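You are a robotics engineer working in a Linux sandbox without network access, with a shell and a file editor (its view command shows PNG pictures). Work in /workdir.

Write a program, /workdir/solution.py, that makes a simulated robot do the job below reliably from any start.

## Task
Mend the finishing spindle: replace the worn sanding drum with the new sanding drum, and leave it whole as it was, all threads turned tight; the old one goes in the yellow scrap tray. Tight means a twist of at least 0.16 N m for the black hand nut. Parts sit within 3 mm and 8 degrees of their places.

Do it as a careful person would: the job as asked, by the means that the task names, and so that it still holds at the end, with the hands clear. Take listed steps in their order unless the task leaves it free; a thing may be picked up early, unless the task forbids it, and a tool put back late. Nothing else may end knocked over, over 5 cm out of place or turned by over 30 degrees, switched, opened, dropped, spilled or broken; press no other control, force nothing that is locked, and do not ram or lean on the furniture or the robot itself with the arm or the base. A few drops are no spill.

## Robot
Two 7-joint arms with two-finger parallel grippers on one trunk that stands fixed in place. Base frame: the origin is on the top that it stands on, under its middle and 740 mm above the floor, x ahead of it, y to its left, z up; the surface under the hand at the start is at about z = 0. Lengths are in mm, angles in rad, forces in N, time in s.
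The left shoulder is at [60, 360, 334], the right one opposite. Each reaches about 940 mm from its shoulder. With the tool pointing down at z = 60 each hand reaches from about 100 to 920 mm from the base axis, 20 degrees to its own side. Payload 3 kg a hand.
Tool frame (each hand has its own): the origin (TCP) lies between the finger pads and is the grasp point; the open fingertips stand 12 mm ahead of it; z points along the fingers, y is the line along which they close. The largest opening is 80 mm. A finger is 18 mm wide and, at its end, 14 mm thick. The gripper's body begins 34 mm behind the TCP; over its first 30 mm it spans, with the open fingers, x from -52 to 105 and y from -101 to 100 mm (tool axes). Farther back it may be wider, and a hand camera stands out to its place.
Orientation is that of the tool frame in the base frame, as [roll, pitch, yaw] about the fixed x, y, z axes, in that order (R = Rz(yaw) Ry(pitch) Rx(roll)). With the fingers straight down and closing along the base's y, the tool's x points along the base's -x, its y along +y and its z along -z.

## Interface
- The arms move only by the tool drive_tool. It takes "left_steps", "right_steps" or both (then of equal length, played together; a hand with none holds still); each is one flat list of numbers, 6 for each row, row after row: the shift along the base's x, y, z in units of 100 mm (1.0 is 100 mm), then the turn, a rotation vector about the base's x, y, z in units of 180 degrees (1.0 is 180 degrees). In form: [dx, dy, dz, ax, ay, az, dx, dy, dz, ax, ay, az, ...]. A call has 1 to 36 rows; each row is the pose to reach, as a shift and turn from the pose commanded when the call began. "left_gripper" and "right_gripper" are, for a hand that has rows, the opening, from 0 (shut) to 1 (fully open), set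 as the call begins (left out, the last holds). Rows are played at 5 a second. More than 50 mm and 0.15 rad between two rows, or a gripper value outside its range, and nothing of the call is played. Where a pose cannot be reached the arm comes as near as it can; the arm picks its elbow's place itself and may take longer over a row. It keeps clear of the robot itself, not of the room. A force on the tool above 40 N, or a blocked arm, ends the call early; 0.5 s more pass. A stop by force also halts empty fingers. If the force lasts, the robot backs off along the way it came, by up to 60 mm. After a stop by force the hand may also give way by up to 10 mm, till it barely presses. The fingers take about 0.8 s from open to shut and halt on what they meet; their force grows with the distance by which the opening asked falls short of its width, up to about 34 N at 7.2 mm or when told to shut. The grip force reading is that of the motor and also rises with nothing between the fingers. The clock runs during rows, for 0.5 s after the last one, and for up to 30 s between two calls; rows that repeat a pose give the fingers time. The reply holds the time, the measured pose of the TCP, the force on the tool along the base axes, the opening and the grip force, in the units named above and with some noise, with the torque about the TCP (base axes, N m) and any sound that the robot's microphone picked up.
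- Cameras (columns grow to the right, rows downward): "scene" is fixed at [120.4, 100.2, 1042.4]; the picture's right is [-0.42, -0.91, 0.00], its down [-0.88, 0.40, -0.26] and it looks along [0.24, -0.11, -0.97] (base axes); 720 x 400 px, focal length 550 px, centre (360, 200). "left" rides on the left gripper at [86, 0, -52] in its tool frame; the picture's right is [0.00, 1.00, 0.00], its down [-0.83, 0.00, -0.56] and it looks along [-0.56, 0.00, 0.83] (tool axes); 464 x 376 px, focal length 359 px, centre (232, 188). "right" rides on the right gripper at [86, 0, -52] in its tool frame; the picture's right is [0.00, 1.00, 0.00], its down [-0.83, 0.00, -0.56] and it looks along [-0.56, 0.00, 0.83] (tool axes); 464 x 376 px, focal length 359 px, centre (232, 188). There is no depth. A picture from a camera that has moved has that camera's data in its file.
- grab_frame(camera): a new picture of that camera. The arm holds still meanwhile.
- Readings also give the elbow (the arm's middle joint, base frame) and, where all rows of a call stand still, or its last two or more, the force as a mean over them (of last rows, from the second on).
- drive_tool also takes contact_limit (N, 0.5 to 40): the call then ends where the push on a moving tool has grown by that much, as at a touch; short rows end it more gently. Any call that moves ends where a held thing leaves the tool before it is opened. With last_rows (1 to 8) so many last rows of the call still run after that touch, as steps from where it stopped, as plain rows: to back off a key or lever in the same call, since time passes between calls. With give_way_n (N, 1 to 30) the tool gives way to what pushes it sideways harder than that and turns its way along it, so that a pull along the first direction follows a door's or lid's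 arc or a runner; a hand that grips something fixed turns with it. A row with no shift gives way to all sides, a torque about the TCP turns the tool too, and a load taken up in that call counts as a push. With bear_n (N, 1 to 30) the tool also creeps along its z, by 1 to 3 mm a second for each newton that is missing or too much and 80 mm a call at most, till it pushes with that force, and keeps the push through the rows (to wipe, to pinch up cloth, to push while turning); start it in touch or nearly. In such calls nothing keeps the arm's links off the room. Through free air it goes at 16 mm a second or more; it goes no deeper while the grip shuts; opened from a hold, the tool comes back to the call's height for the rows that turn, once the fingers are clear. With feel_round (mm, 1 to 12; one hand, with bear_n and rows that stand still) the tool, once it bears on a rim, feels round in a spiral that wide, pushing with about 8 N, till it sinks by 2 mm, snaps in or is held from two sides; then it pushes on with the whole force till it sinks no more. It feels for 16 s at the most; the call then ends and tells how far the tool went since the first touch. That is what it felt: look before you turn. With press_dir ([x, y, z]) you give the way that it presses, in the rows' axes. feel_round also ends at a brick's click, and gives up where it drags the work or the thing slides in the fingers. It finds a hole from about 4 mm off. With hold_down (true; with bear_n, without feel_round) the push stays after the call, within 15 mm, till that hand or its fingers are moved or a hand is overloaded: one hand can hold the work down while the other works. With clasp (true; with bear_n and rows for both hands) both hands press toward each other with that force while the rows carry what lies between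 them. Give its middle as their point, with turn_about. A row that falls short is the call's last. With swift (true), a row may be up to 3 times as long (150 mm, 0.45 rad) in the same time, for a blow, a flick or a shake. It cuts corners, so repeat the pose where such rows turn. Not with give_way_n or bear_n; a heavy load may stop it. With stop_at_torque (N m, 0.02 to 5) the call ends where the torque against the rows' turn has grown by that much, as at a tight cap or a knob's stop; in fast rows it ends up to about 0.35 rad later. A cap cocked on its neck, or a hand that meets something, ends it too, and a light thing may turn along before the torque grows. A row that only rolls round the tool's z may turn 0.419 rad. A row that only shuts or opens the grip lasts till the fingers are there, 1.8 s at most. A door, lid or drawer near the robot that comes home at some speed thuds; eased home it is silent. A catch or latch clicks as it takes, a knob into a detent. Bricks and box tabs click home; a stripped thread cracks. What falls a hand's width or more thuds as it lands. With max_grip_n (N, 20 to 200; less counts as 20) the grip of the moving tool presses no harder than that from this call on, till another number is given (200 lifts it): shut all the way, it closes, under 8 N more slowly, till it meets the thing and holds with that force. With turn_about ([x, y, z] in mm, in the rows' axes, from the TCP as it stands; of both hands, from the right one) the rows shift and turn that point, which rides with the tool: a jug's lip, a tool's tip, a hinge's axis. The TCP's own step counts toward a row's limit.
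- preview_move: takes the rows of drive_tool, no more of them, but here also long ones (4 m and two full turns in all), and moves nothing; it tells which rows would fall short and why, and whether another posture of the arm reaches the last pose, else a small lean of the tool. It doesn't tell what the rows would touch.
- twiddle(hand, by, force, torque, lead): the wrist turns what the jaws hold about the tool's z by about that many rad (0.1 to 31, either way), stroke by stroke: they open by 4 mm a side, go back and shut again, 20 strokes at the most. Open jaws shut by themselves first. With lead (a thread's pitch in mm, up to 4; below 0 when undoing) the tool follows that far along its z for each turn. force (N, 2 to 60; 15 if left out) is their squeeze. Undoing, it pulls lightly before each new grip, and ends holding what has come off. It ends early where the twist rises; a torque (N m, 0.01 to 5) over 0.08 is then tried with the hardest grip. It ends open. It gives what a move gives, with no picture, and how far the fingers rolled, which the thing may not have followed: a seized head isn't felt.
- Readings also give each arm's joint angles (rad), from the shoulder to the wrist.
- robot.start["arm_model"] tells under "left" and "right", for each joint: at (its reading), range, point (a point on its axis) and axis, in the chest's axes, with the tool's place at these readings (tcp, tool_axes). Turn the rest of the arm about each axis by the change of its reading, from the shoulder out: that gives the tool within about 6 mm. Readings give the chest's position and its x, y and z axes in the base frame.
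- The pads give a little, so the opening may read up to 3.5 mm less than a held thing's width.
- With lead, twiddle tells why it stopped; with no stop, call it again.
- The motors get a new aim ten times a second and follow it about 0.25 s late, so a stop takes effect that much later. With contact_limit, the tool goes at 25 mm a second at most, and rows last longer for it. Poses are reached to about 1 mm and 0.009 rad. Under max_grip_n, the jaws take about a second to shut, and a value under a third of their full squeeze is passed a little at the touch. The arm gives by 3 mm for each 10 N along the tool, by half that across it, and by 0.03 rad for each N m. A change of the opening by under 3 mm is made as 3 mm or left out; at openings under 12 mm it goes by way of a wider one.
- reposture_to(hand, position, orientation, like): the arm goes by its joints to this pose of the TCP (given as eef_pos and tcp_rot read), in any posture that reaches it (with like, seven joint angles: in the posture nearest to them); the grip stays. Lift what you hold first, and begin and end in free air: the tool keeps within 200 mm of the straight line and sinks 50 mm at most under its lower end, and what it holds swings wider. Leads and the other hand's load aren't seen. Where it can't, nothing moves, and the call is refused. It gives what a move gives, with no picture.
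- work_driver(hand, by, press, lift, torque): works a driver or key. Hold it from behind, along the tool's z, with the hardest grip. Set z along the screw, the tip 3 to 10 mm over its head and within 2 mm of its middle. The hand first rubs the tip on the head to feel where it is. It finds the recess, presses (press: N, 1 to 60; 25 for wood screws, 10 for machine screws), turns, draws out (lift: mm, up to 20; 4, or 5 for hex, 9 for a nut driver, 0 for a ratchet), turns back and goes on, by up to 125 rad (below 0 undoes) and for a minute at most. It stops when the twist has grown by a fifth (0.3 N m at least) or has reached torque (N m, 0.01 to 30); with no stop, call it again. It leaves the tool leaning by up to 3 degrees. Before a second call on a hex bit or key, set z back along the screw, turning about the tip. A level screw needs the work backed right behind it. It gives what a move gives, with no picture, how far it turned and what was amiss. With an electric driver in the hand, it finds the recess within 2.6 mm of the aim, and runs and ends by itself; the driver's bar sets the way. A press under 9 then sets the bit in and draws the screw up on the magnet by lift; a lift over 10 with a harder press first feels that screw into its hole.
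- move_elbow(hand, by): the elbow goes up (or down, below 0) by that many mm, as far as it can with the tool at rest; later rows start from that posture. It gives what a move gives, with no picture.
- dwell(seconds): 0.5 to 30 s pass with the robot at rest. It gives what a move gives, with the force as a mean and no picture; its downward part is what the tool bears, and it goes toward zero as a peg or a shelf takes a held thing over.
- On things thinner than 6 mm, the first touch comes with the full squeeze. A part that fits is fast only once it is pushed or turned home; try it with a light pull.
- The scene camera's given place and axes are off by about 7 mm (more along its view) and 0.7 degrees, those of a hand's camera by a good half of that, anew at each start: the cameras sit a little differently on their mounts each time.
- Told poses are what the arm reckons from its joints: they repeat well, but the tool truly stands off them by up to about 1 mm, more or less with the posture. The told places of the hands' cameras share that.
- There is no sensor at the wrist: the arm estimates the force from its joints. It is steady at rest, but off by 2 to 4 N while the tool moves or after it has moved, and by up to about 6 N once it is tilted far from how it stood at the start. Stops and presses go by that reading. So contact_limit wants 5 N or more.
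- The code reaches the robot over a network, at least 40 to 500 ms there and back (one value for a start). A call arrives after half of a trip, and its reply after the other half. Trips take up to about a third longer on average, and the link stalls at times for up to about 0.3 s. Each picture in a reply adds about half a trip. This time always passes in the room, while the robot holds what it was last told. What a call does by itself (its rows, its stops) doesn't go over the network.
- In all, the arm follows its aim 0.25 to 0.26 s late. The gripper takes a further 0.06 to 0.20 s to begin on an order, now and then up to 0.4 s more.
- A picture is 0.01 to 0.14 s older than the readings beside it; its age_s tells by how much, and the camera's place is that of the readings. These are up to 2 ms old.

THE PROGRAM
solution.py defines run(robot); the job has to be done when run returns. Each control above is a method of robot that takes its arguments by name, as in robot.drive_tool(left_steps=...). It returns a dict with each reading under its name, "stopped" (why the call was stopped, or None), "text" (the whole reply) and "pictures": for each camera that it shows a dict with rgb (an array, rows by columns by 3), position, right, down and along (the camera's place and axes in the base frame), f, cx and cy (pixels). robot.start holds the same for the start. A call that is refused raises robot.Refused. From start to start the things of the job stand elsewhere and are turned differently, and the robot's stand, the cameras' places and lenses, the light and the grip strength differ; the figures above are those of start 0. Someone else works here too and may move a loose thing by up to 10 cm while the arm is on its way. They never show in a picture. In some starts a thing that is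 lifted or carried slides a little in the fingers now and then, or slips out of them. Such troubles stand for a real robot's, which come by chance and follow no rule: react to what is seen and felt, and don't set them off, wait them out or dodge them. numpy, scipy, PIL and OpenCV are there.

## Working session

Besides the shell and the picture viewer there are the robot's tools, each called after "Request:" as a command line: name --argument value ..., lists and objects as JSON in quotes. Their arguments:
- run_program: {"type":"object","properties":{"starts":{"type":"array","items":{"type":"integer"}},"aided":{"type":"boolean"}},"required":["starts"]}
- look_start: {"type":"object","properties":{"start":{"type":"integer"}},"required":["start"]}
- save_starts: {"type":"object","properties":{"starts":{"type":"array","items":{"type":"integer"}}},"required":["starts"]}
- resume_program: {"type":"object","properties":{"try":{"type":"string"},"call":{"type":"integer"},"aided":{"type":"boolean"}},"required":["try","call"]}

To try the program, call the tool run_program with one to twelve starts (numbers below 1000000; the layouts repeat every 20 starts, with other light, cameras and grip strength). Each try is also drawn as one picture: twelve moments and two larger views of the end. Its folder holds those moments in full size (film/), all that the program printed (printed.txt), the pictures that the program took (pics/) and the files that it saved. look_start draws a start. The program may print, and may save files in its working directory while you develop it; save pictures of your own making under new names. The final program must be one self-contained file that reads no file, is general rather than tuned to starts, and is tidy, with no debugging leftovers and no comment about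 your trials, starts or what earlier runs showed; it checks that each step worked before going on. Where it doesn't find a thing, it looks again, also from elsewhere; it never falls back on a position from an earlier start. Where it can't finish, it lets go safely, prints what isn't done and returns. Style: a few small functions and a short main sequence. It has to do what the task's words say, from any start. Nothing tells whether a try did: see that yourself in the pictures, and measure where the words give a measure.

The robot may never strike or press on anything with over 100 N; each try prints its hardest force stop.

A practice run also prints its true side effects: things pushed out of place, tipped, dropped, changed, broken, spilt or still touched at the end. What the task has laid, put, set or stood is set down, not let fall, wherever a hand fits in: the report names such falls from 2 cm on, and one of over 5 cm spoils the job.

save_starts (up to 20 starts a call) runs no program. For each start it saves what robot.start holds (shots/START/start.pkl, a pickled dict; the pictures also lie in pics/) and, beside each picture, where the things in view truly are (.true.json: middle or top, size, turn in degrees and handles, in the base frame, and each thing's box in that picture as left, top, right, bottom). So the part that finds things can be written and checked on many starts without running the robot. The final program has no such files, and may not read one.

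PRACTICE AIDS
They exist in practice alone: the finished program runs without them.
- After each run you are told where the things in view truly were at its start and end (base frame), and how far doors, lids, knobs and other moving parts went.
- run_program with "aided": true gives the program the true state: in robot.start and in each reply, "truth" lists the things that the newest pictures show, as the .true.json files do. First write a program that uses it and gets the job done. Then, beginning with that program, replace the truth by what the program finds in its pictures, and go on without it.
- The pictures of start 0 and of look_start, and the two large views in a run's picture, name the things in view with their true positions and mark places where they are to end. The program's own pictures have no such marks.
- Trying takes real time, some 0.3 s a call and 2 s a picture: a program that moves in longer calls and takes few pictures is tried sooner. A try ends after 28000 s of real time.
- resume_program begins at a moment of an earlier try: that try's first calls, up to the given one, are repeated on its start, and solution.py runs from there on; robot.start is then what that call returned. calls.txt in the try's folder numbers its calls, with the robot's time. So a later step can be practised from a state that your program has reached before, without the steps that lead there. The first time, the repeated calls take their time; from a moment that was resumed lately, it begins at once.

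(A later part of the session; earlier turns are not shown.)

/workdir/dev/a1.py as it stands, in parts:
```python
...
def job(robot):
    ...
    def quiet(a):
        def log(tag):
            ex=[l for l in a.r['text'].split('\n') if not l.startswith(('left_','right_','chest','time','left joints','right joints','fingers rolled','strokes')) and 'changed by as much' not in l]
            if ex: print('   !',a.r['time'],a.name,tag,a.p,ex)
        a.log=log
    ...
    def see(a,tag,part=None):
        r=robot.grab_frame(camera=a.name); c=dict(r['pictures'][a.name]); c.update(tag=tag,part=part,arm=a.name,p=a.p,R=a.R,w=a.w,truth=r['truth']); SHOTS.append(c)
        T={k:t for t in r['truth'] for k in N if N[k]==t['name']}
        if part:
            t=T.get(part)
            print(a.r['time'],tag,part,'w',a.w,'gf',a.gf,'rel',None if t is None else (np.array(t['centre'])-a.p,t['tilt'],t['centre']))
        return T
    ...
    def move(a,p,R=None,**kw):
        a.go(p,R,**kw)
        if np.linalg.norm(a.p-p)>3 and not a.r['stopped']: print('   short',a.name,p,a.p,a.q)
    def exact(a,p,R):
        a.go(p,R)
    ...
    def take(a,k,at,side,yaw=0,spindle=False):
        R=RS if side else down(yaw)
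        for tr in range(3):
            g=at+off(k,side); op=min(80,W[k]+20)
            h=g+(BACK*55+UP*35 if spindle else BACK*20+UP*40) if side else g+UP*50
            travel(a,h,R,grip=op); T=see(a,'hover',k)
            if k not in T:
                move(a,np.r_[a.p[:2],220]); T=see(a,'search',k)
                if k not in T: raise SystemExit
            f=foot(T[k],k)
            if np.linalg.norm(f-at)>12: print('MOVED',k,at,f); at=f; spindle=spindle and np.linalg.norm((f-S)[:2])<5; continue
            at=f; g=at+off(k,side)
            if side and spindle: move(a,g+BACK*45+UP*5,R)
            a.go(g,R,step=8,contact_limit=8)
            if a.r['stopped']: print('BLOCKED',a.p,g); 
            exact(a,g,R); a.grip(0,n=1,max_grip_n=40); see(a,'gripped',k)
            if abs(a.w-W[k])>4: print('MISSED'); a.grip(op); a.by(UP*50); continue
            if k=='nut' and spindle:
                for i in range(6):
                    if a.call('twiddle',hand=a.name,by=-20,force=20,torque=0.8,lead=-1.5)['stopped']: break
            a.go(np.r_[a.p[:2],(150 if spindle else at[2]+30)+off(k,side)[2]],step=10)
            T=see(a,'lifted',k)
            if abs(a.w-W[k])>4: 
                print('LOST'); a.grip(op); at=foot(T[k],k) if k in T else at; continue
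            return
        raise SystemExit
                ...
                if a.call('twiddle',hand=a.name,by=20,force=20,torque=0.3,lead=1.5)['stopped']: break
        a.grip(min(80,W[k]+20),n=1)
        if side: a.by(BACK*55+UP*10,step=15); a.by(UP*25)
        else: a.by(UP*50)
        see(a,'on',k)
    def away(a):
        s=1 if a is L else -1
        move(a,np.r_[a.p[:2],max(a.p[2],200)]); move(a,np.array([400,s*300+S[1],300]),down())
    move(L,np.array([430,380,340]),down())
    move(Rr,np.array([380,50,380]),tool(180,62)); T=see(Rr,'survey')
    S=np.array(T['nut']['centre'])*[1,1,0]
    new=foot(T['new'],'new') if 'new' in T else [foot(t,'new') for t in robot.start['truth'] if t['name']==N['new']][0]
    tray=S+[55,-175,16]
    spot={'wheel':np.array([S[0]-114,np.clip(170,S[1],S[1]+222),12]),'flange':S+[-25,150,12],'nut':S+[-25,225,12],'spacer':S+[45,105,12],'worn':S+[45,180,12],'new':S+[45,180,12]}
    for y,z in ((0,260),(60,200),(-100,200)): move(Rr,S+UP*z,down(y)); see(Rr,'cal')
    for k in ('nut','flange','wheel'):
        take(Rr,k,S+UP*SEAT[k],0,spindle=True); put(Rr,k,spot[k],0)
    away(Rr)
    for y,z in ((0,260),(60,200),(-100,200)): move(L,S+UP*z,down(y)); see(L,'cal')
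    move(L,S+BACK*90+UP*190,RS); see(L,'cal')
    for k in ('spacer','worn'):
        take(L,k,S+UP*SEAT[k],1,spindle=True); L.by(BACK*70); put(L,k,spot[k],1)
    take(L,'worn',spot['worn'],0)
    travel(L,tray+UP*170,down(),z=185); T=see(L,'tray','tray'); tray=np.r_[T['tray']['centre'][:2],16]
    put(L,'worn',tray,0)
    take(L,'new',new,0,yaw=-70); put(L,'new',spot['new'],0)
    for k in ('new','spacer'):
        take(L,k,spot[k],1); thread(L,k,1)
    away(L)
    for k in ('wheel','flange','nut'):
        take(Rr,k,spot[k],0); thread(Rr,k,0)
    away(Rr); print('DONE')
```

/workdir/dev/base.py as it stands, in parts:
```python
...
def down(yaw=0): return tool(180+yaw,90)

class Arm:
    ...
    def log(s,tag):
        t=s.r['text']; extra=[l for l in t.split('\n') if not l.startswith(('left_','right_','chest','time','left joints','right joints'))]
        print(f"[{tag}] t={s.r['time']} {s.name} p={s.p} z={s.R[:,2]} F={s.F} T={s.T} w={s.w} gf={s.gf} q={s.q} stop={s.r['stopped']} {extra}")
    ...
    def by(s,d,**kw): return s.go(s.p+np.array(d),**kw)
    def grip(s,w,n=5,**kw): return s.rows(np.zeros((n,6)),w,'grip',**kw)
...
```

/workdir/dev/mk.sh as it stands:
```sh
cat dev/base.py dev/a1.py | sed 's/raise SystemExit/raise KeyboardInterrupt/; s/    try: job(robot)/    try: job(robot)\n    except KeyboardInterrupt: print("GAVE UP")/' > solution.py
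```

Request:
run_program --starts '[0]' --aided true

```text
start 0: the program ran to its end; ended at 383 s after 164 calls; force stops 2, the hardest at 50 N; side effects: spindle worn was dropped, not set down; picture: runs/013_start0/film.png
truly, at the start (base frame, mm): new sanding drum middle [296.0, -122.0, 29.0], turned -14.0 degrees; polishing brush wheel middle [370.0, 60.0, 104.0], turned -90.0 degrees; steel flange middle [370.0, 60.0, 126.0], turned -90.0 degrees; black hand nut middle [370.0, 60.0, 141.0], turned -90.0 degrees; scrap tray top [425.0, -115.0, 16.0], turned -90.0 degrees; spindle leaflet middle [630.0, 60.0, 133.0], turned -90.0 degrees; orange buffing cloth middle [486.0, -369.0, 15.0], its own corners [[435.0, -349.0, 1.0], [372.0, -402.0, 12.0], [586.0, -337.0, 1.0], [544.0, -268.0, 1.0]], 30% lying open; yellow scrap tray middle [425.0, -115.0, 25.0], turned -90.0 degrees; blue work t-shirt middle [482.0, 543.0, 44.0], its own corners (two of the hem, then the upper outer ends) [[388.0, 535.0, 4.0], [492.0, 562.0, 2.0], [401.0, 414.0, 12.0], [413.0, 602.0, 1.0]], the middle of its top edge [592.0, 511.0, 4.0], 12% lying open
truly, at the end (base frame, mm): new sanding drum middle [296.0, -122.0, 29.0], turned -14.0 degrees; polishing brush wheel middle [257.0, 170.0, 30.0], turned -90.0 degrees; worn sanding drum middle [424.0, -94.0, 33.0], turned -85.0 degrees; scrap tray top [425.0, -115.0, 16.0], turned -90.0 degrees; yellow scrap tray middle [425.0, -115.0, 25.0], turned -90.0 degrees; spindle stand middle [370.0, 60.0, 77.0], turned -90.0 degrees; spindle board middle [370.0, 60.0, 6.0], turned -90.0 degrees; spindle leaflet middle [630.0, 60.0, 133.0], turned -90.0 degrees; orange buffing cloth middle [486.0,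 -369.0, 15.0], its own corners [[435.0, -349.0, 1.0], [372.0, -402.0, 12.0], [586.0, -337.0, 1.0], [544.0, -268.0, 1.0]], 30% lying open
 other arm; short by 27.0 mm and 0.14 rad)']
   ! 368.1 left  [423.9 -88.  242.8] ['left hand out of reach, approached as far as the arm can: row 1 (row 1: the arm would meet the other arm; short by 27.0 mm and 0.14 rad)']
369.5 gripped new w 0.0 gf 26.7 rel (array([-127.8,  -33.5, -213.5]), 0, [296.0, -122.0, 29.0])
MISSED
   ! 372.9 left  [422.8 -85.2 255.4] ['stops so far: 1, the hardest at 50 N', 'stopped in row 3 (left hand): the force on the tool passed its limit at 50 N (the readings are from after the stop) (hand on the other arm); the commanded pose is now the measured one']
   ! 373.9 left  [417.  -84.8 250.5] ['left hand out of reach, approached as far as the arm can: row 1 (row 1: the arm would meet the other arm; short by 3.0 mm and 0.017 rad)', 'stops so far: 1, the hardest at 50 N']
   short left [ 296. -122.  180.] [417.  -84.8 250.5] [0.81 0.21 0.08 2.   0.01 1.03 0.83]
   ! 374.6 left  [416.9 -84.8 250.5] ['left hand out of reach, approached as far as the arm can: row 1 (row 1: the arm would meet the other arm; short by 22.0 mm and 0.122 rad)', 'stops so far: 1, the hardest at 50 N']
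   short left [ 296. -122.   92.] [416.9 -84.8 250.5] [0.81 0.21 0.08 2.   0.01 1.03 0.83]
374.6 hover new w 74.6 gf 0.1 rel (array([-120.9,  -37.2, -221.5]), 0, [296.0, -122.0, 29.0])
   ! 375.6 left  [416.9 -84.8 250.5] ['left hand out of reach, approached as far as the arm can: row 1 (row 1: the arm would meet the other arm; short by 8.0 mm and 0.035 rad)', 'stops so far: 1, the hardest at 50 N']
   ! 376.4 left  [416.9 -84.8 250.5] ['left hand out of reach, approached as far as the arm can: row 1 (row 1: the arm would meet the other arm; short by 27.0 mm and 0.122 rad)', 'stops so far: 1, the hardest at 50 N']
   ! 377.2 left  [416.9 -84.8 250.5] ['left hand out of reach, approached as far as the arm can: row 1 (row 1: the arm would meet the other arm; short by 27.0 mm and 0.122 rad)', 'stops so far: 1, the hardest at 50 N']
   ! 378.8 left grip [417.4 -85.1 250.5] ['stops so far: 1, the hardest at 50 N']
378.8 gripped new w 0.0 gf 26.3 rel (array([-121.4,  -36.9, -221.5]), 0, [296.0, -122.0, 29.0])
MISSED
   ! 381.3 left grip [417.3 -85.  250.3] ['stops so far: 1, the hardest at 50 N']
   ! 382.6 left  [416.7 -77.3 281.6] ['stops so far: 2, the hardest at 50 N', 'stopped in row 3 (left hand): the force on the tool passed its limit at 40 N (the readings are from after the stop) (hand on the other arm); the commanded pose is now the measured one']
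GAVE UP
```

```bash
cd /workdir; cut -c1-170 runs/013_start0/printed.txt | head -52
```

```text
23.7 hover nut w 58.0 gf 0.0 rel (array([  0.4,  -0.2, -59.4]), 0, [370.0, 60.0, 141.0])
29.7 gripped nut w 37.1 gf 34.4 rel (array([ 0. ,  0.4, -9.2]), 0, [370.0, 60.0, 141.0])
   ! 207.2 right twiddle [370.   59.2 163.8] ['stopped: it has come off its thread and is still held']
208.2 lifted nut w 37.2 gf 33.5 rel (array([-0.3,  0.8, -9.1]), 1, [370.0, 60.0, 160.0])
218.6 before put nut w 37.2 gf 33.2 rel (array([-0.4, -0.1, -9.6]), 1, [345.0, 285.0, 33.0])
   touch at [0.7 0.6 0.4]
222.8 put nut w 58.1 gf 0.0 rel (array([ -0.4,   0.7, -54.1]), 0, [345.0, 286.0, 22.0])
227.5 hover flange w 61.0 gf 0.1 rel (array([  0.5,  -0.3, -59.2]), 0, [370.0, 60.0, 126.0])
233.9 gripped flange w 39.1 gf 33.9 rel (array([ 0.2,  0. , -9.6]), 0, [370.0, 60.0, 126.0])
235.4 lifted flange w 39.1 gf 34.3 rel (array([-0.3,  0.3, -9.2]), 0, [369.0, 60.0, 154.0])
239.0 before put flange w 39.1 gf 33.9 rel (array([-0.3,  0. , -9. ]), 0, [344.0, 210.0, 28.0])
   touch at [-0.2  0.1  0.1]
243.2 put flange w 60.1 gf 0.0 rel (array([  0.5,  -0.2, -54.5]), 0, [345.0, 210.0, 16.0])
247.7 hover wheel w 63.1 gf 0.1 rel (array([  0.5,  -0.3, -71.4]), 0, [370.0, 60.0, 104.0])
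254.4 gripped wheel w 41.3 gf 34.2 rel (array([  0.8,   0. , -21.1]), 0, [370.0, 60.0, 104.0])
256.7 lifted wheel w 41.3 gf 34.0 rel (array([  0.8,   0.1, -20.9]), 0, [370.0, 60.0, 169.0])
260.2 before put wheel w 41.3 gf 33.8 rel (array([  1.1,  -0.2, -20.8]), 0, [257.0, 170.0, 42.0])
   touch at [0.1 0.3 0.1]
264.6 put wheel w 62.3 gf 0.1 rel (array([  1.2,   0.1, -65.9]), 0, [257.0, 170.0, 30.0])
287.1 hover spacer w 48.0 gf 0.0 rel (array([-10. , -57. , -43.6]), 0, [370.0, 60.0, 79.0])
294.0 gripped spacer w 26.7 gf 33.8 rel (array([ -0.3,  -2.9, -10.2]), 0, [370.0, 60.0, 79.0])
296.6 lifted spacer w 26.6 gf 34.3 rel (array([  0. ,  -2.8, -10.2]), 0, [370.0, 60.0, 156.0])
299.5 before put spacer w 26.2 gf 33.8 rel (array([  0. ,  -3.1, -10. ]), 0, [416.0, 165.0, 30.0])
   touch at [-0.12  0.15  0.8 ]
303.8 put spacer w 48.4 gf 0.0 rel (array([ -0.1,  -3. , -55.3]), 0, [415.0, 165.0, 19.0])
308.2 hover worn w 75.5 gf 0.1 rel (array([ -9.3, -56.8, -46.2]), 0, [370.0, 60.0, 55.0])
315.7 gripped worn w 51.5 gf 33.1 rel (array([  0. ,  -2.9, -11.1]), 0, [370.0, 60.0, 55.0])
319.0 lifted worn w 51.4 gf 33.9 rel (array([ -1. ,  -3.1, -10.7]), 0, [369.0, 60.0, 167.0])
324.0 before put worn w 51.4 gf 33.6 rel (array([  0. ,  -3.4, -11.4]), 0, [415.0, 239.0, 40.0])
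   touch at [ 0.48 -0.65  0.2 ]
328.2 put worn w 75.5 gf 0.1 rel (array([ -0.4,  -2.2, -56.1]), 0, [415.0, 240.0, 29.0])
334.3 hover worn w 75.5 gf 0.1 rel (array([  0.7,   0. , -63.4]), 0, [415.0, 240.0, 29.0])
341.0 gripped worn w 52.4 gf 33.6 rel (array([ -0.6,  -0.2, -12.7]), 0, [415.0, 240.0, 29.0])
342.7 lifted worn w 52.4 gf 33.4 rel (array([ -0.1,  -0.5, -12.2]), 0, [415.0, 240.0, 60.0])
   ! 347.2 left  [424.9 -91.9 185.2] ['left hand out of reach, approached as far as the arm can: row 11 (row 11: the arm would meet the other arm; short by 23.0 mm and 0.
   short left [ 425. -115.  186.] [424.9 -91.9 185.2] [ 0.38  0.33  0.53  2.09 -0.24  0.78  1.05]
   ! 348.1 left  [424.8 -92.2 185.5] ['left hand out of reach, approached as far as the arm can: row 1 (row 1: the arm would meet the other arm; short by 23.0 mm and 0.0 
   short left [ 425. -115.  186.] [424.8 -92.2 185.5] [ 0.38  0.33  0.53  2.09 -0.24  0.78  1.06]
348.1 tray tray w 52.4 gf 33.7 rel (array([   0.2,  -22.8, -160.5]), 0, [425.0, -115.0, 25.0])
   ! 349.0 left  [424.6 -92.6 181.3] ['left hand out of reach, approached as far as the arm can: row 1 (row 1: the arm would meet the other arm; short by 28.0 mm and 0.0 
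   short left [ 425. -115.   58.] [424.6 -92.6 181.3] [ 0.38  0.34  0.53  2.09 -0.24  0.77  1.07]
349.0 before put worn w 52.4 gf 33.5 rel (array([ -0.6,  -0.4, -12.3]), 0, [424.0, -93.0, 169.0])
   touch at [ -0.5  22.3 113.6]
   ! 352.7 left grip [424.5 -92.6 159.7] ['heard: thud']
354.6 put worn w 75.2 gf 0.1 rel (array([  -0.4,   -1.3, -171.5]), 0, [424.0, -94.0, 33.0])
   ! 355.6 left  [423.5 -92.3 204.4] ['left hand out of reach, approached as far as the arm can: row 1 (row 1: the arm would meet the other arm; short by 14.0 mm and 0.12
   short left [ 296. -122.  180.] [423.5 -92.3 204.4] [ 0.84  0.25  0.06  2.09 -0.02  0.8   0.91]
   ! 356.4 left  [423.5 -92.4 204.5] ['left hand out of reach, approached as far as the arm can: row 1 (row 1: the arm would meet the other arm; short by 19.0 mm and 0.14
   short left [ 296. -122.   92.] [423.5 -92.4 204.5] [ 0.84  0.25  0.06  2.09 -0.02  0.8   0.91]
356.4 hover new w 75.2 gf 0.0 rel (array([-127.5,  -29.6, -175.5]), 0, [296.0, -122.0, 29.0])
   ! 357.3 left  [423.5 -92.4 204.5] ['left hand out of reach, approached as far as the arm can: row 1 (row 1: the arm would meet the other arm; short by 8.0 mm and 0.052
   ! 358.1 left  [423.5 -92.4 204.5] ['left hand out of reach, approached as far as the arm can: row 1 (row 1: the arm would meet the other arm; short by 23.0 mm and 0.14
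```

```bash
cd /workdir; python3 - <<'E'
s=open('dev/a1.py').read()
s=s.replace("move(a,np.array([400,s*300+S[1],300]),down())","move(a,np.array([400,s*250+S[1],330]),down()); move(a,np.array([380,s*600,380]),down(s*20))")
s=s.replace("move(L,np.array([430,380,340]),down())","move(L,np.array([380,600,380]),down(20))")
s=s.replace("    for y,z in ((0,260),(60,200),(-100,200)): move(L,","    move(L,S+[30,150,330],down())\n    for y,z in ((0,260),(60,200),(-100,200)): move(L,")
s=s.replace("    for k in ('wheel','flange','nut'):\n","    move(Rr,S+[0,-100,330],down())\n    for k in ('wheel','flange','nut'):\n")
s=s.replace("print('   short',a.name,p,a.p,a.q)","print('   short',a.name,p,a.p,a.q)\n        if np.linalg.norm(a.p-p)>15: raise SystemExit")
s=s.replace("if ex: print('   !',a.r['time'],a.name,tag,a.p,ex)","if ex: print('   !',a.r['time'],a.name,tag,a.p,str(ex)[:200])")
s=s.replace("""            print(a.r['time'],tag,part,'w'""","""            if tag not in('hover','gripped') or t is None: print(a.r['time'],tag,part,'w'""")
s=s.replace("a.grip(0,n=1,max_grip_n=40)","a.grip(0,n=1,max_grip_n=30)")
open('dev/a1.py','w').write(s)
E
sh dev/mk.sh
```

```text
(no output)
```

Request:
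run_program --starts '[1,14,15]' --aided true

```text
start 1: the program ran to its end; ended at 677 s after 264 calls; force stops 0; side effects: none; picture: runs/014_start1/film.png
truly, at the start (base frame, mm): new sanding drum middle [291.0, -114.0, 29.0], turned -99.0 degrees; polishing brush wheel middle [370.0, 60.0, 104.0], turned -90.0 degrees; steel flange middle [370.0, 60.0, 126.0], turned -90.0 degrees; black hand nut middle [370.0, 60.0, 141.0], turned -90.0 degrees; scrap tray top [425.0, -115.0, 16.0], turned -90.0 degrees; spindle leaflet middle [636.0, 65.0, 133.0], turned -92.0 degrees; yellow scrap tray middle [425.0, -115.0, 25.0], turned -90.0 degrees; orange buffing cloth middle [486.0, -369.0, 15.0], its own corners [[435.0, -349.0, 1.0], [372.0, -402.0, 12.0], [586.0, -337.0, 1.0], [544.0, -268.0, 1.0]], 30% lying open; spindle stand middle [370.0, 60.0, 77.0], turned -90.0 degrees; blue work t-shirt middle [482.0, 543.0, 44.0], its own corners (two of the hem, then the upper outer ends) [[388.0, 535.0, 4.0], [492.0, 562.0, 2.0], [401.0, 414.0, 12.0], [413.0, 602.0, 1.0]], the middle of its top edge [592.0, 511.0, 4.0], 12% lying open; spindle board middle [370.0, 60.0, 6.0], turned -90.0 degrees
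truly, at the end (base frame, mm): new sanding drum middle [370.0, 60.0, 55.0], turned -23.0 degrees; brass spacer middle [369.0, 60.0, 79.0], turned -87.0 degrees; polishing brush wheel middle [369.0, 60.0, 104.0], turned -90.0 degrees; steel flange middle [370.0, 60.0, 126.0], turned -90.0 degrees; black hand nut middle [370.0, 60.0, 141.0], turned 91.0 degrees; worn sanding drum middle [425.0, -115.0, 33.0], turned -90.0 degrees; scrap tray top [425.0, -116.0, 16.0], turned -90.0 degrees; blue work t-shirt middle [482.0, 543.0, 44.0], its own corners (two of the hem, then the upper outer ends) [[388.0, 535.0, 4.0], [492.0, 562.0, 2.0], [401.0, 414.0, 12.0], [413.0, 602.0, 1.0]], the middle of its top edge [592.0, 511.0, 4.0], 12% lying open; orange buffing cloth middle [486.0, -369.0, 15.0], its own corners [[435.0, -349.0, 1.0], [372.0, -402.0, 12.0], [586.0, -337.0, 1.0], [544.0, -268.0, 1.0]], 30% lying open
,   0.1, -58.1]), 0, [425.0, -115.0, 33.0])
367.7 lifted new w 52.5 gf 24.9 rel (array([ -1.5,  -0.9, -12.2]), 0, [289.0, -115.0, 59.0])
374.2 before put new w 52.5 gf 24.7 rel (array([ -0.8,  -0.4, -12.8]), 1, [414.0, 240.0, 41.0])
   touch at [-0.3 -0.2  0. ]
378.6 put new w 74.5 gf 0.0 rel (array([ -0.8,  -0.8, -58. ]), 0, [414.0, 239.0, 29.0])
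391.9 lifted new w 51.5 gf 24.9 rel (array([ -1.5,  -1.6, -11.3]), 0, [413.0, 240.0, 58.0])
397.6 above new w 51.5 gf 24.9 rel (array([ -0.9,  -2. , -11.3]), 1, [370.0, 61.0, 167.0])
   seat at 87.6 [-0.6 -0.5  0.9]
399.8 seated new w 51.4 gf 24.4 rel (array([ -1. ,  -1.5, -11.6]), 1, [370.0, 61.0, 142.0])
403.5 on new w 75.5 gf 0.0 rel (array([ -10.3,  -58.1, -133.8]), 0, [370.0, 60.0, 55.0])
413.1 lifted spacer w 26.7 gf 25.0 rel (array([-1.6, -3.5, -9.6]), 0, [414.0, 165.0, 49.0])
419.5 above spacer w 26.7 gf 24.5 rel (array([ -1.3,  -2.8, -10.1]), 1, [369.0, 60.0, 156.0])
   seat at -1.0999999999999943 [1.9 0.1 0.3]
423.9 seated spacer w 26.5 gf 25.2 rel (array([-1.7, -3.2, -8.4]), 0, [369.0, 60.0, 79.0])
427.7 on spacer w 48.4 gf 0.1 rel (array([-10.6, -56.9, -43.9]), 0, [369.0, 60.0, 79.0])
450.4 lifted wheel w 41.4 gf 24.9 rel (array([ -1.1,  -0.2, -21.8]), 0, [255.0, 170.0, 59.0])
457.0 above wheel w 41.4 gf 25.4 rel (array([ -0.9,  -0.2, -21.5]), 0, [369.0, 60.0, 167.0])
   seat at 0.29999999999999716 [1.5 1.9 0.3]
460.8 seated wheel w 41.4 gf 24.5 rel (array([ -1.6,  -0.3, -21.3]), 0, [369.0, 60.0, 104.0])
463.4 on wheel w 62.4 gf 0.0 rel (array([ -1.2,   0.1, -71.1]), 0, [369.0, 60.0, 104.0])
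474.8 lifted flange w 39.2 gf 24.6 rel (array([-0.3,  0.1, -9.2]), 0, [344.0, 211.0, 46.0])
480.4 above flange w 39.2 gf 25.4 rel (array([ 0. ,  0. , -9.5]), 0, [370.0, 60.0, 154.0])
   seat at 0.09999999999999432 [0.5 1.8 2.4]
482.7 seated flange w 39.3 gf 25.2 rel (array([-0.2,  0.5, -9.6]), 0, [370.0, 60.0, 126.0])
485.2 on flange w 60.3 gf 0.0 rel (array([  0.2,   0.5, -59.8]), 0, [370.0, 60.0, 126.0])
495.7 lifted nut w 37.2 gf 25.0 rel (array([-0.5, -0.1, -9.4]), 0, [344.0, 286.0, 52.0])
501.6 above nut w 37.2 gf 24.1 rel (array([-0.2, -0.3, -8.9]), 0, [370.0, 60.0, 160.0])
   seat at -0.19999999999998863 [-0.4  3.2  0.3]
503.2 seated nut w 37.2 gf 25.5 rel (array([ 0.2,  0.3, -8.8]), 0, [370.0, 60.0, 150.0])
   ! 668.2 right twiddle [370.1  59.5 149.4] ['stopped: the twist at the wrist rose to the torque asked for']
670.2 on nut w 57.4 gf 0.0 rel (array([  0.4,   0.7, -58.4]), 0, [370.0, 60.0, 141.0])
DONE

start 14: the program ran to its end; ended at 777 s after 268 calls; force stops 0; side effects: none; picture: runs/014_start14/film.png
truly, at the start (base frame, mm): new sanding drum middle [147.0, -179.0, 29.0], turned -101.0 degrees; polishing brush wheel middle [270.0, 10.0, 104.0], turned -90.0 degrees; steel flange middle [270.0, 10.0, 126.0], turned -90.0 degrees; black hand nut middle [270.0, 10.0, 141.0], turned -90.0 degrees; scrap tray top [273.0, -165.0, 16.0], turned 75.0 degrees; spindle leaflet middle [532.0, -6.0, 133.0], turned -92.0 degrees; yellow scrap tray middle [273.0, -165.0, 25.0], turned 75.0 degrees; orange buffing cloth middle [386.0, -419.0, 15.0], its own corners [[335.0, -399.0, 1.0], [272.0, -452.0, 12.0], [486.0, -387.0, 1.0], [444.0, -318.0, 1.0]], 30% lying open; spindle stand middle [270.0, 10.0, 77.0], turned -90.0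 degrees
truly, at the end (base frame, mm): new sanding drum middle [270.0, 10.0, 55.0], turned -29.0 degrees; brass spacer middle [270.0, 9.0, 79.0], turned -76.0 degrees; polishing brush wheel middle [270.0, 10.0, 104.0], turned -89.0 degrees; steel flange middle [270.0, 10.0, 126.0], turned -88.0 degrees; black hand nut middle [270.0, 10.0, 141.0], turned 89.0 degrees; worn sanding drum middle [273.0, -165.0, 33.0], turned -90.0 degrees; scrap tray top [273.0, -165.0, 16.0], turned 75.0 degrees; orange buffing cloth middle [386.0, -419.0, 15.0], its own corners [[335.0, -399.0, 1.0], [272.0, -452.0, 12.0], [486.0, -387.0, 1.0], [444.0, -318.0, 1.0]], 30% lying open
y([  0.1,  -0.2, -58.1]), 0, [273.0, -165.0, 33.0])
413.8 lifted new w 52.2 gf 31.9 rel (array([  0.5,   0.3, -13.2]), 0, [148.0, -178.0, 59.0])
422.3 before put new w 52.2 gf 31.8 rel (array([  0.3,   0.3, -12.3]), 0, [316.0, 190.0, 41.0])
   touch at [ 0.8 -0.5 -0.4]
428.5 put new w 75.3 gf 0.0 rel (array([  0.1,   0. , -57.6]), 0, [316.0, 190.0, 29.0])
446.0 lifted new w 51.6 gf 32.1 rel (array([ -0.5,  -4.4, -11.1]), 0, [316.0, 189.0, 59.0])
454.6 above new w 51.6 gf 32.8 rel (array([ -0.3,  -4.4, -10.8]), 0, [270.0, 9.0, 167.0])
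   seat at -0.4000000000000057 [-2.3  6.1  8.8]
460.9 seated new w 51.3 gf 32.6 rel (array([  0. ,  -3.8, -10.6]), 0, [270.0, 10.0, 55.0])
466.0 on new w 75.3 gf 0.1 rel (array([-10.4, -57.5, -45.8]), 0, [270.0, 10.0, 55.0])
481.6 lifted spacer w 25.5 gf 32.6 rel (array([-0.2, -4. , -9.7]), 1, [316.0, 113.0, 48.0])
489.7 above spacer w 25.5 gf 33.5 rel (array([ 0.2, -4. , -9.2]), 1, [270.0, 9.0, 157.0])
   seat at -0.5999999999999943 [-0.5  1.9  1.8]
494.7 seated spacer w 25.5 gf 32.8 rel (array([-0.1, -3.9, -8.9]), 0, [270.0, 9.0, 79.0])
499.6 on spacer w 48.3 gf 0.1 rel (array([ -9.4, -58.2, -44.1]), 0, [270.0, 9.0, 79.0])
527.8 lifted wheel w 41.4 gf 32.8 rel (array([  0.6,  -1. , -20.5]), 0, [157.0, 167.0, 61.0])
535.1 above wheel w 41.4 gf 32.6 rel (array([ -0.1,  -1. , -20.6]), 0, [270.0, 9.0, 168.0])
   seat at -0.9000000000000057 [0.4 0.7 2. ]
539.6 seated wheel w 41.4 gf 33.1 rel (array([ -0.3,  -0.9, -20.1]), 0, [270.0, 10.0, 104.0])
543.1 on wheel w 62.4 gf 0.1 rel (array([ -0.1,  -0.6, -70.2]), 0, [270.0, 10.0, 104.0])
557.6 lifted flange w 39.3 gf 32.8 rel (array([ 0.4, -0.2, -8.9]), 0, [246.0, 159.0, 47.0])
565.9 above flange w 39.3 gf 33.3 rel (array([-0.3, -0.4, -9.4]), 1, [270.0, 10.0, 154.0])
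   seat at -0.5 [-0.1 -1.8  8.4]
569.1 seated flange w 39.3 gf 33.1 rel (array([-0.3, -1.2, -9. ]), 0, [270.0, 10.0, 126.0])
572.6 on flange w 60.3 gf 0.0 rel (array([ -0.3,  -0.6, -58.2]), 0, [270.0, 10.0, 126.0])
586.5 lifted nut w 37.2 gf 32.8 rel (array([ 0.1, -1.1, -9.1]), 0, [245.0, 234.0, 52.0])
595.3 above nut w 37.2 gf 32.3 rel (array([-0.2, -0.4, -8.9]), 0, [270.0, 9.0, 160.0])
   seat at 0.09999999999999432 [ 0.  -0.2  2.9]
597.6 seated nut w 37.2 gf 32.4 rel (array([-0.3, -0.6, -9.1]), 0, [270.0, 10.0, 150.0])
   ! 765.9 right twiddle [270.2  10.6 148.4] ['stopped: the twist at the wrist rose to the torque asked for']
768.6 on nut w 57.0 gf 0.0 rel (array([ -0.1,  -0.1, -57.1]), 0, [270.0, 10.0, 141.0])
DONE

start 15: the program ran to its end; ended at 495 s after 179 calls; force stops 6, the hardest at 77 N; side effects: none; picture: runs/014_start15/film.png
truly, at the start (base frame, mm): new sanding drum middle [183.0, -25.0, 29.0], turned 53.0 degrees; polishing brush wheel middle [320.0, 160.0, 104.0], turned -90.0 degrees; steel flange middle [320.0, 160.0, 126.0], turned -90.0 degrees; black hand nut middle [320.0, 160.0, 141.0], turned -90.0 degrees; worn sanding drum middle [320.0, 160.0, 55.0], turned -90.0 degrees; scrap tray top [375.0, -15.0, 16.0], turned -90.0 degrees; spindle leaflet middle [584.0, 169.0, 133.0], turned -92.0 degrees; yellow scrap tray middle [375.0, -15.0, 25.0], turned -90.0 degrees; blue work t-shirt middle [432.0, 643.0, 44.0], its own corners (two of the hem, then the upper outer ends) [[338.0, 635.0, 4.0], [443.0, 661.0, 2.0], [351.0, 514.0, 12.0], [363.0, 702.0, 1.0]], the middle of its top edge [542.0, 611.0, 4.0], 12% lying open; orange buffing cloth middle [436.0, -269.0, 15.0], its own corners [[385.0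, -249.0, 1.0], [322.0, -302.0, 12.0], [536.0, -237.0, 1.0], [494.0, -168.0, 1.0]], 30% lying open; spindle stand middle [320.0, 160.0, 77.0], turned -90.0 degrees
truly, at the end (base frame, mm): brass spacer middle [365.0, 255.0, 48.0], turned -89.0 degrees; polishing brush wheel middle [204.0, 163.0, 52.0], turned -90.0 degrees; steel flange middle [296.0, 301.0, 49.0], turned -90.0 degrees; black hand nut middle [294.0, 373.0, 60.0], turned 68.0 degrees; spindle stand middle [319.0, 147.0, 98.0], turned -90.0 degrees; spindle board middle [319.0, 153.0, 27.0], turned -90.0 degrees; spindle leaflet middle [584.0, 169.0, 133.0], turned -92.0 degrees; blue work t-shirt middle [432.0, 643.0, 44.0], its own corners (two of the hem, then the upper outer ends) [[338.0, 635.0, 4.0], [443.0, 661.0, 2.0], [351.0, 514.0, 12.0], [363.0, 702.0, 1.0]], the middle of its top edge [542.0, 611.0, 4.0], 12% lying open
left hand): the force on the tool passed its limit at 50 N (the readings are from after the stop); the commanded pose is now the measured on
   ! 456.7 left  [367.7 354.7  63.6] ['stops so far: 2, the hardest at 50 N', 'stopped in row 2 (left hand): the force on the tool passed its limit at 40 N (the readings are from after the stop); the commanded pose is now the measured on
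   ! 459.6 left grip [367.4 354.8  63.6] ['stops so far: 2, the hardest at 50 N']
MISSED
   ! 463.2 left grip [367.3 354.8  63.7] ['stops so far: 2, the hardest at 50 N']
   ! 464.8 left  [367.3 354.9 112.5] ['stops so far: 2, the hardest at 50 N']
   ! 466.4 left  [367.9 361.7  68.3] ['stops so far: 2, the hardest at 50 N']
   ! 468.8 left  [367.9 358.1  64.2] ['stops so far: 2, the hardest at 50 N']
BLOCKED [367.9 358.1  64.2] [365.52 340.95  30.  ]
   ! 470.2 left  [368.1 356.8  63.6] ['stops so far: 3, the hardest at 50 N', 'stopped in row 2 (left hand): the force on the tool passed its limit at 40 N (the readings are from after the stop); the commanded pose is now the measured on
   ! 471.6 left  [368.3 353.3  63.2] ['stops so far: 4, the hardest at 58 N', 'stopped in row 2 (left hand): the force on the tool passed its limit at 58 N (the readings are from after the stop); the commanded pose is now the measured on
   ! 474.5 left grip [368.7 353.5  63.3] ['stops so far: 4, the hardest at 58 N']
MISSED
   ! 478.2 left grip [368.5 353.5  63. ] ['stops so far: 4, the hardest at 58 N']
   ! 479.8 left  [368.2 353.2 112. ] ['stops so far: 4, the hardest at 58 N']
   ! 481.5 left  [368.7 361.1  69.5] ['stops so far: 4, the hardest at 58 N']
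   ! 483.9 left  [368.8 356.9  63.8] ['stops so far: 4, the hardest at 58 N']
BLOCKED [368.8 356.9  63.8] [365.52 339.95  30.  ]
   ! 485.3 left  [368.7 356.2  63.4] ['stops so far: 5, the hardest at 71 N', 'stopped in row 2 (left hand): the force on the tool passed its limit at 71 N (the readings are from after the stop); the commanded pose is now the measured on
   ! 486.6 left  [369.3 352.4  62.9] ['stops so far: 6, the hardest at 77 N', 'stopped in row 2 (left hand): the force on the tool passed its limit at 77 N (the readings are from after the stop); the commanded pose is now the measured on
   ! 489.7 left grip [369.2 352.5  63. ] ['stops so far: 6, the hardest at 77 N']
MISSED
   ! 493.5 left grip [369.  352.5  63.3] ['stops so far: 6, the hardest at 77 N']
   ! 495.1 left  [368.4 352.1 111.6] ['stops so far: 6, the hardest at 77 N']
GAVE UP
```

```bash
cd /workdir; ls runs
```

```text
002_start1
003_start0
004_start0
005_start0
006_start0
007_start0
008_start0
009_start0
010_start0
011_start0
012_start0
013_start0
014_start1
014_start14
014_start15
```

```bash
cd /workdir; cut -c1-200 runs/014_start15/printed.txt | head -36
```

```text
   ! 213.3 right twiddle [319.8 160.  165.1] ['stopped: it has come off its thread and is still held']
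214.6 lifted nut w 34.6 gf 26.7 rel (array([  0.3,   0. , -10.3]), 2, [320.0, 160.0, 159.0])
227.4 before put nut w 34.6 gf 26.4 rel (array([ 0. ,  0.2, -9.3]), 2, [295.0, 385.0, 33.0])
   touch at [0.6 0.2 1. ]
233.7 put nut w 57.7 gf 0.1 rel (array([  0. ,   0. , -55.1]), 0, [295.0, 385.0, 22.0])
249.8 lifted flange w 39.2 gf 29.0 rel (array([-0.4,  0. , -9.4]), 0, [320.0, 160.0, 154.0])
254.6 before put flange w 39.2 gf 29.5 rel (array([-0.4, -0.6, -9.9]), 0, [295.0, 310.0, 28.0])
   touch at [1.7 0.4 0.1]
260.5 put flange w 60.2 gf 0.1 rel (array([  0.3,   0.1, -54.5]), 0, [296.0, 310.0, 16.0])
277.3 lifted wheel w 41.3 gf 29.9 rel (array([ -0.4,  -0.1, -21. ]), 0, [319.0, 160.0, 168.0])
281.8 before put wheel w 41.3 gf 30.0 rel (array([ -0.6,  -0.1, -20.8]), 0, [205.0, 170.0, 42.0])
   touch at [-0.6  0.9  0.2]
287.6 put wheel w 62.3 gf 0.1 rel (array([ -0.7,   1.2, -65.6]), 0, [205.0, 171.0, 30.0])
334.5 lifted spacer w 26.6 gf 29.4 rel (array([-1.2, -3.4, -9.8]), 0, [319.0, 160.0, 156.0])
339.0 before put spacer w 26.6 gf 30.2 rel (array([-0.9, -3.7, -9.3]), 0, [365.0, 264.0, 31.0])
   touch at [-0.02 -0.05  0.  ]
345.1 put spacer w 47.6 gf 0.0 rel (array([ -0.3,  -3.7, -54.5]), 0, [365.0, 264.0, 19.0])
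365.1 lifted worn w 51.4 gf 27.9 rel (array([ -0.4,  -3.2, -11.3]), 0, [320.0, 160.0, 166.0])
371.1 before put worn w 51.4 gf 27.1 rel (array([ -0.7,  -3.3, -11. ]), 1, [365.0, 339.0, 41.0])
   touch at [-0.42 -0.35  0.7 ]
377.2 put worn w 74.5 gf 0.0 rel (array([ -1.1,  -2.8, -56.2]), 0, [364.0, 340.0, 29.0])
394.9 lifted worn w 52.5 gf 29.3 rel (array([  0. ,   0.4, -13. ]), 0, [364.0, 340.0, 59.0])
402.3 tray tray w 52.1 gf 28.5 rel (array([  -0.4,   -0.4, -160.9]), 0, [375.0, -15.0, 25.0])
405.0 before put worn w 52.1 gf 28.5 rel (array([  0.4,   0.3, -13.7]), 0, [375.0, -15.0, 44.0])
   touch at [-0.1  0.1  0.6]
410.9 put worn w 75.2 gf 0.2 rel (array([  0.5,   0.1, -58.1]), 0, [375.0, -15.0, 33.0])
428.1 lifted new w 52.8 gf 28.5 rel (array([  0.1,  -0.7, -13.1]), 0, [183.0, -26.0, 59.0])
436.8 before put new w 52.8 gf 28.2 rel (array([  0.5,  -0.2, -12.9]), 1, [366.0, 339.0, 41.0])
   touch at [ 0.7 -0.7 -0.1]
443.6 put new w 74.5 gf 0.1 rel (array([ -1.2,   0. , -69. ]), 3, [364.0, 339.0, 18.0])
BLOCKED [368.1 355.7  64.3] [364.52 341.95  29.  ]
   ! 455.4 left  [367.6 355.1  63.6] ['stops so far: 1, the hardest at 50 N', 'stopped in row 2 (left hand): the force on the tool passed its limit at 50 N (the readings are from after the stop); the 
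   ! 456.7 left  [367.7 354.7  63.6] ['stops so far: 2, the hardest at 50 N', 'stopped in row 2 (left hand): the force on the tool passed its limit at 40 N (the readings are from after the stop); the 
   ! 459.6 left grip [367.4 354.8  63.6] ['stops so far: 2, the hardest at 50 N']
MISSED
   ! 463.2 left grip [367.3 354.8  63.7] ['stops so far: 2, the hardest at 50 N']
```

View /workdir/runs/014_start15/film.png

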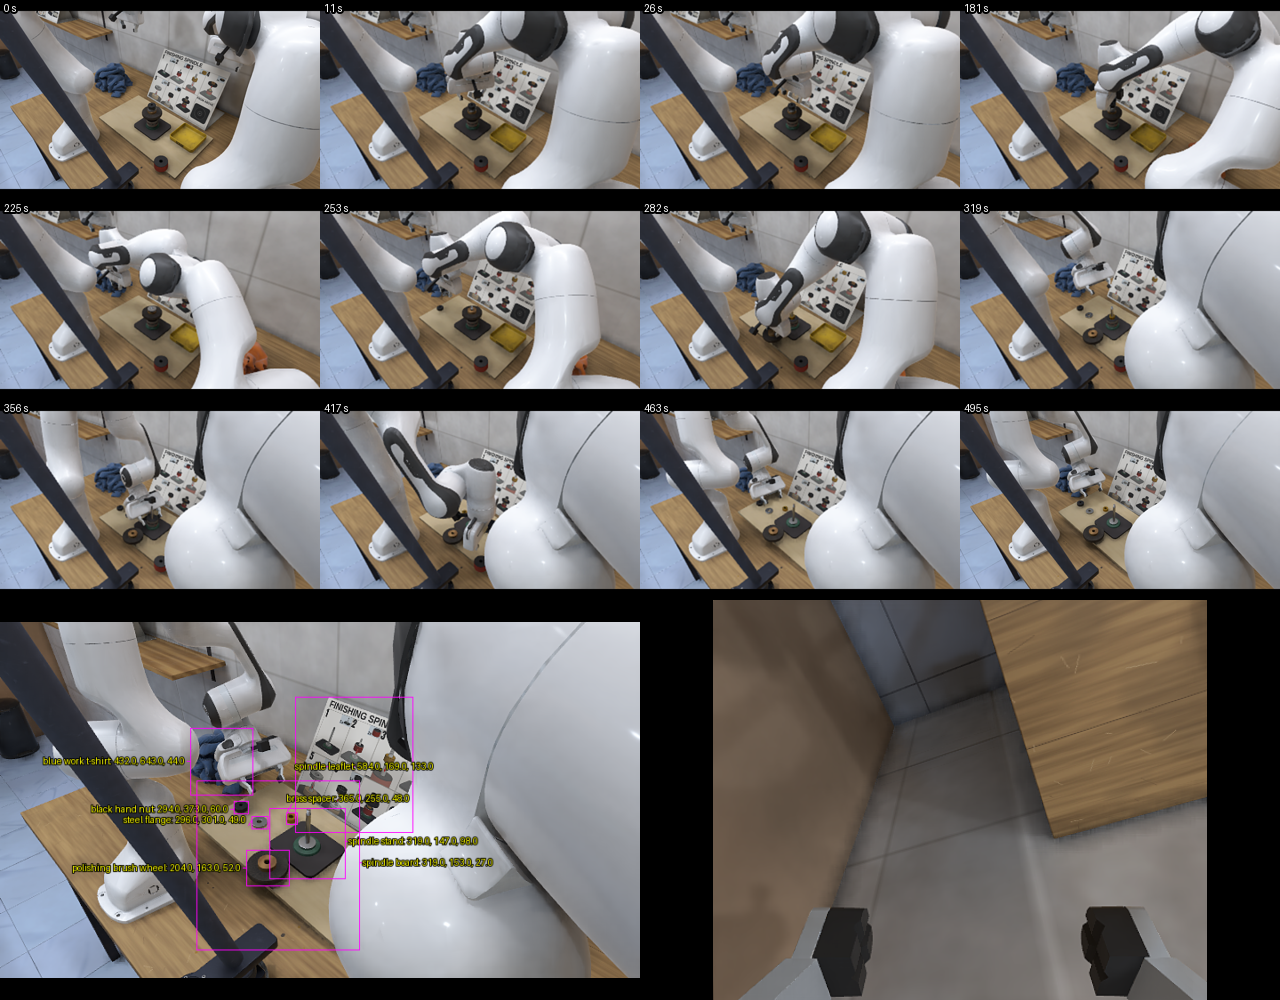

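```bash
cd /workdir; cat > dev/show.py <<'E'
import sys,pickle,cv2,numpy as np
def load(run):
    S=pickle.load(open(f'/workdir/runs/{run}/shots.pkl','rb'))
    for s in S: s['rgb']=cv2.imdecode(s['rgb'],1)
    return S
def sheet(ims,out,cols=4):
    h,w=ims[0].shape[:2]
    W=np.zeros((h*((len(ims)+cols-1)//cols),w*cols,3),np.uint8)
    for k,i in enumerate(ims): W[(k//cols)*h:(k//cols+1)*h,(k%cols)*w:(k%cols+1)*w]=i[:h,:w]
    cv2.imwrite(out,W[...,::-1])
if __name__=='__main__':
    S=load(sys.argv[1])
    if len(sys.argv)==2:
        print([(i,s['tag'],s.get('part')) for i,s in enumerate(S)])
    else:
        ims=[]
        for i in map(int,sys.argv[2:]):
            im=S[i]['rgb'].copy(); cv2.putText(im,f"{i} {S[i]['tag']} {S[i].get('part')}",(3,14),0,.5,(0,255,255)); ims.append(im)
            for t in S[i].get('truth',[]):
                if any(n in t['name'] for n in ('new','board')): print(i,t['name'],t['centre'],t['tilt'],t['foot_top_z'])
        sheet(ims,'/workdir/tmp/m.png')
E
python3 dev/show.py 014_start15 | tail -c 700
```

```text
cal', None), (21, 'cal', None), (22, 'cal', None), (23, 'hover', 'spacer'), (24, 'gripped', 'spacer'), (25, 'lifted', 'spacer'), (26, 'before put', 'spacer'), (27, 'put', 'spacer'), (28, 'hover', 'worn'), (29, 'gripped', 'worn'), (30, 'lifted', 'worn'), (31, 'before put', 'worn'), (32, 'put', 'worn'), (33, 'hover', 'worn'), (34, 'gripped', 'worn'), (35, 'lifted', 'worn'), (36, 'tray', 'tray'), (37, 'before put', 'worn'), (38, 'put', 'worn'), (39, 'hover', 'new'), (40, 'gripped', 'new'), (41, 'lifted', 'new'), (42, 'before put', 'new'), (43, 'put', 'new'), (44, 'hover', 'new'), (45, 'gripped', 'new'), (46, 'hover', 'new'), (47, 'gripped', 'new'), (48, 'hover', 'new'), (49, 'gripped', 'new')]
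```

```bash
cd /workdir; python3 dev/show.py 014_start15 37 38 39 41 42 43 44 45
```

```text
37 new sanding drum [183.0, -25.0, 29.0] 0 [12.0, 46.0]
37 spindle board [320.0, 160.0, 6.0] 0 [0.0, 12.0]
38 new sanding drum [183.0, -25.0, 29.0] 0 [12.0, 46.0]
38 spindle board [320.0, 160.0, 6.0] 0 [0.0, 12.0]
39 new sanding drum [183.0, -25.0, 29.0] 0 [12.0, 46.0]
39 spindle board [320.0, 160.0, 6.0] 0 [0.0, 12.0]
41 new sanding drum [183.0, -26.0, 59.0] 0 [42.0, 76.0]
41 spindle board [320.0, 160.0, 6.0] 0 [0.0, 12.0]
42 new sanding drum [366.0, 339.0, 41.0] 1 [24.0, 58.0]
42 spindle board [320.0, 160.0, 6.0] 0 [0.0, 12.0]
43 new sanding drum [364.0, 339.0, 18.0] 3 [-1.0, 37.0]
43 spindle board [320.0, 159.0, 27.0] 5 [0.0, 54.0]
44 new sanding drum [364.0, 339.0, 18.0] 3 [-1.0, 37.0]
44 spindle board [320.0, 159.0, 27.0] 5 [0.0, 54.0]
45 new sanding drum [365.0, 338.0, 19.0] 4 [-1.0, 39.0]
45 spindle board [320.0, 156.0, 27.0] 5 [0.0, 54.0]
```

View /workdir/tmp/m.png

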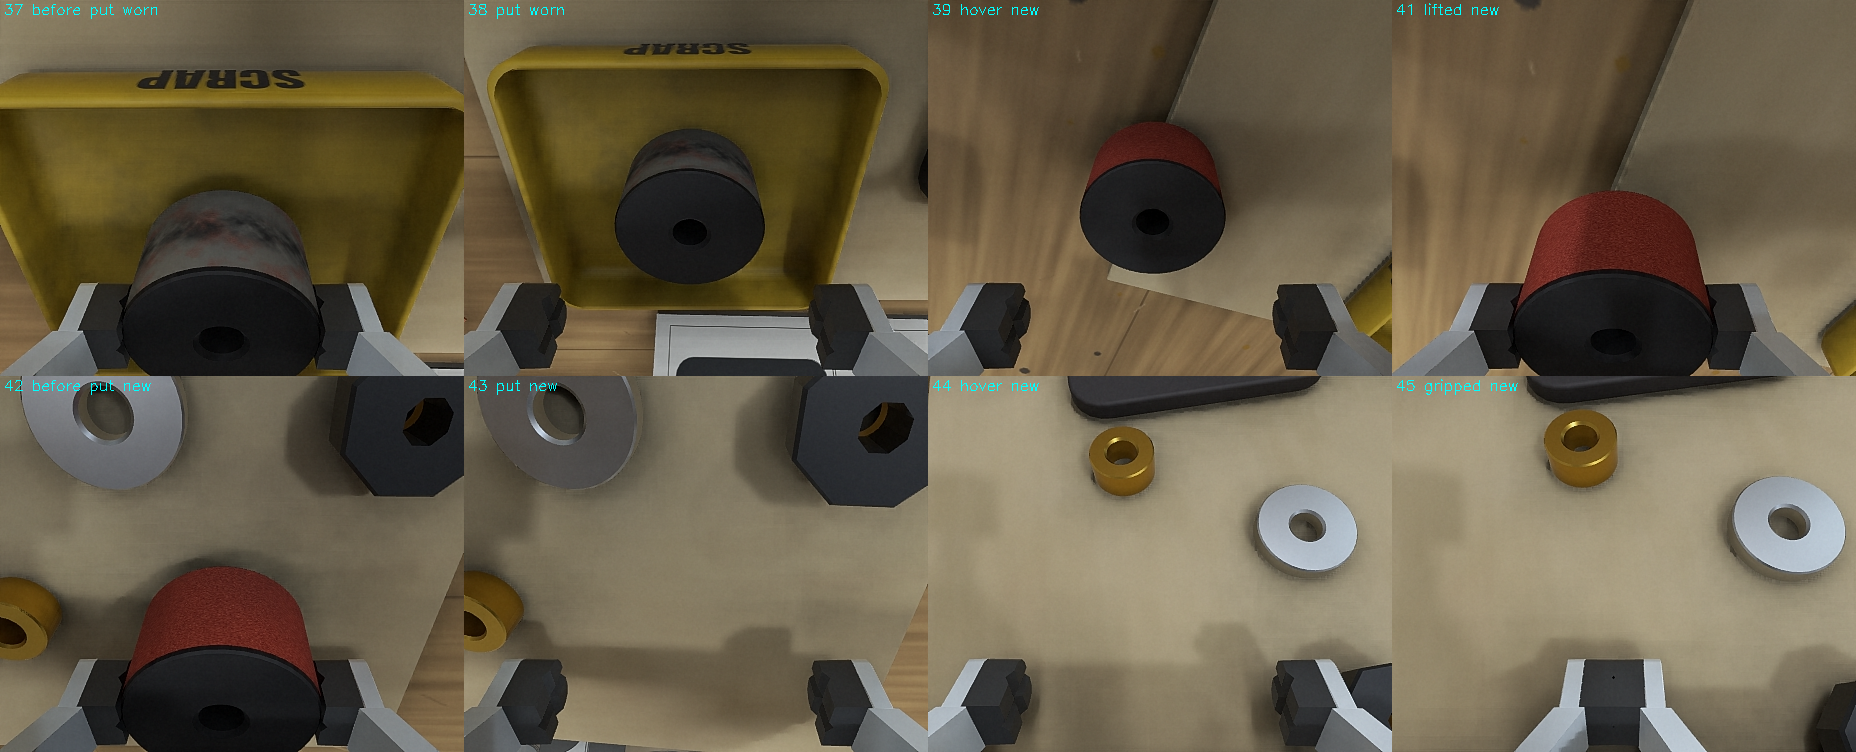

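```bash
cd /workdir; awk '$2>420 && $2<450' runs/014_start15/calls.txt; cat > dev/e8.py <<'E'
def run(robot):
    L=Arm(robot,'left')
    def see(tag):
        r=robot.grab_frame(camera='left'); print(tag,[(t['name'],t['centre'],t['tilt']) for t in r['truth'] if 'new' in t['name'] or 'board' in t['name']])
    L.log('start'); see('0')
    L.by([0,0,-22],step=3,contact_limit=6); see('touch')
    L.grip(75,n=1); see('open')
    L.by([0,0,45]); see('up')
E
cat dev/base.py dev/e8.py > solution.py
```

```text
137 422.1 s drive_tool
138 423.4 s drive_tool
139 425.4 s drive_tool
140 426.1 s grab_frame
141 428.1 s drive_tool
142 428.6 s grab_frame
143 430.7 s drive_tool
144 434.3 s drive_tool
145 436.8 s drive_tool
146 437.4 s grab_frame
147 440.0 s drive_tool
148 441.6 s drive_tool
149 443.6 s drive_tool
150 444.0 s grab_frame
151 446.0 s drive_tool
152 449.5 s drive_tool
```

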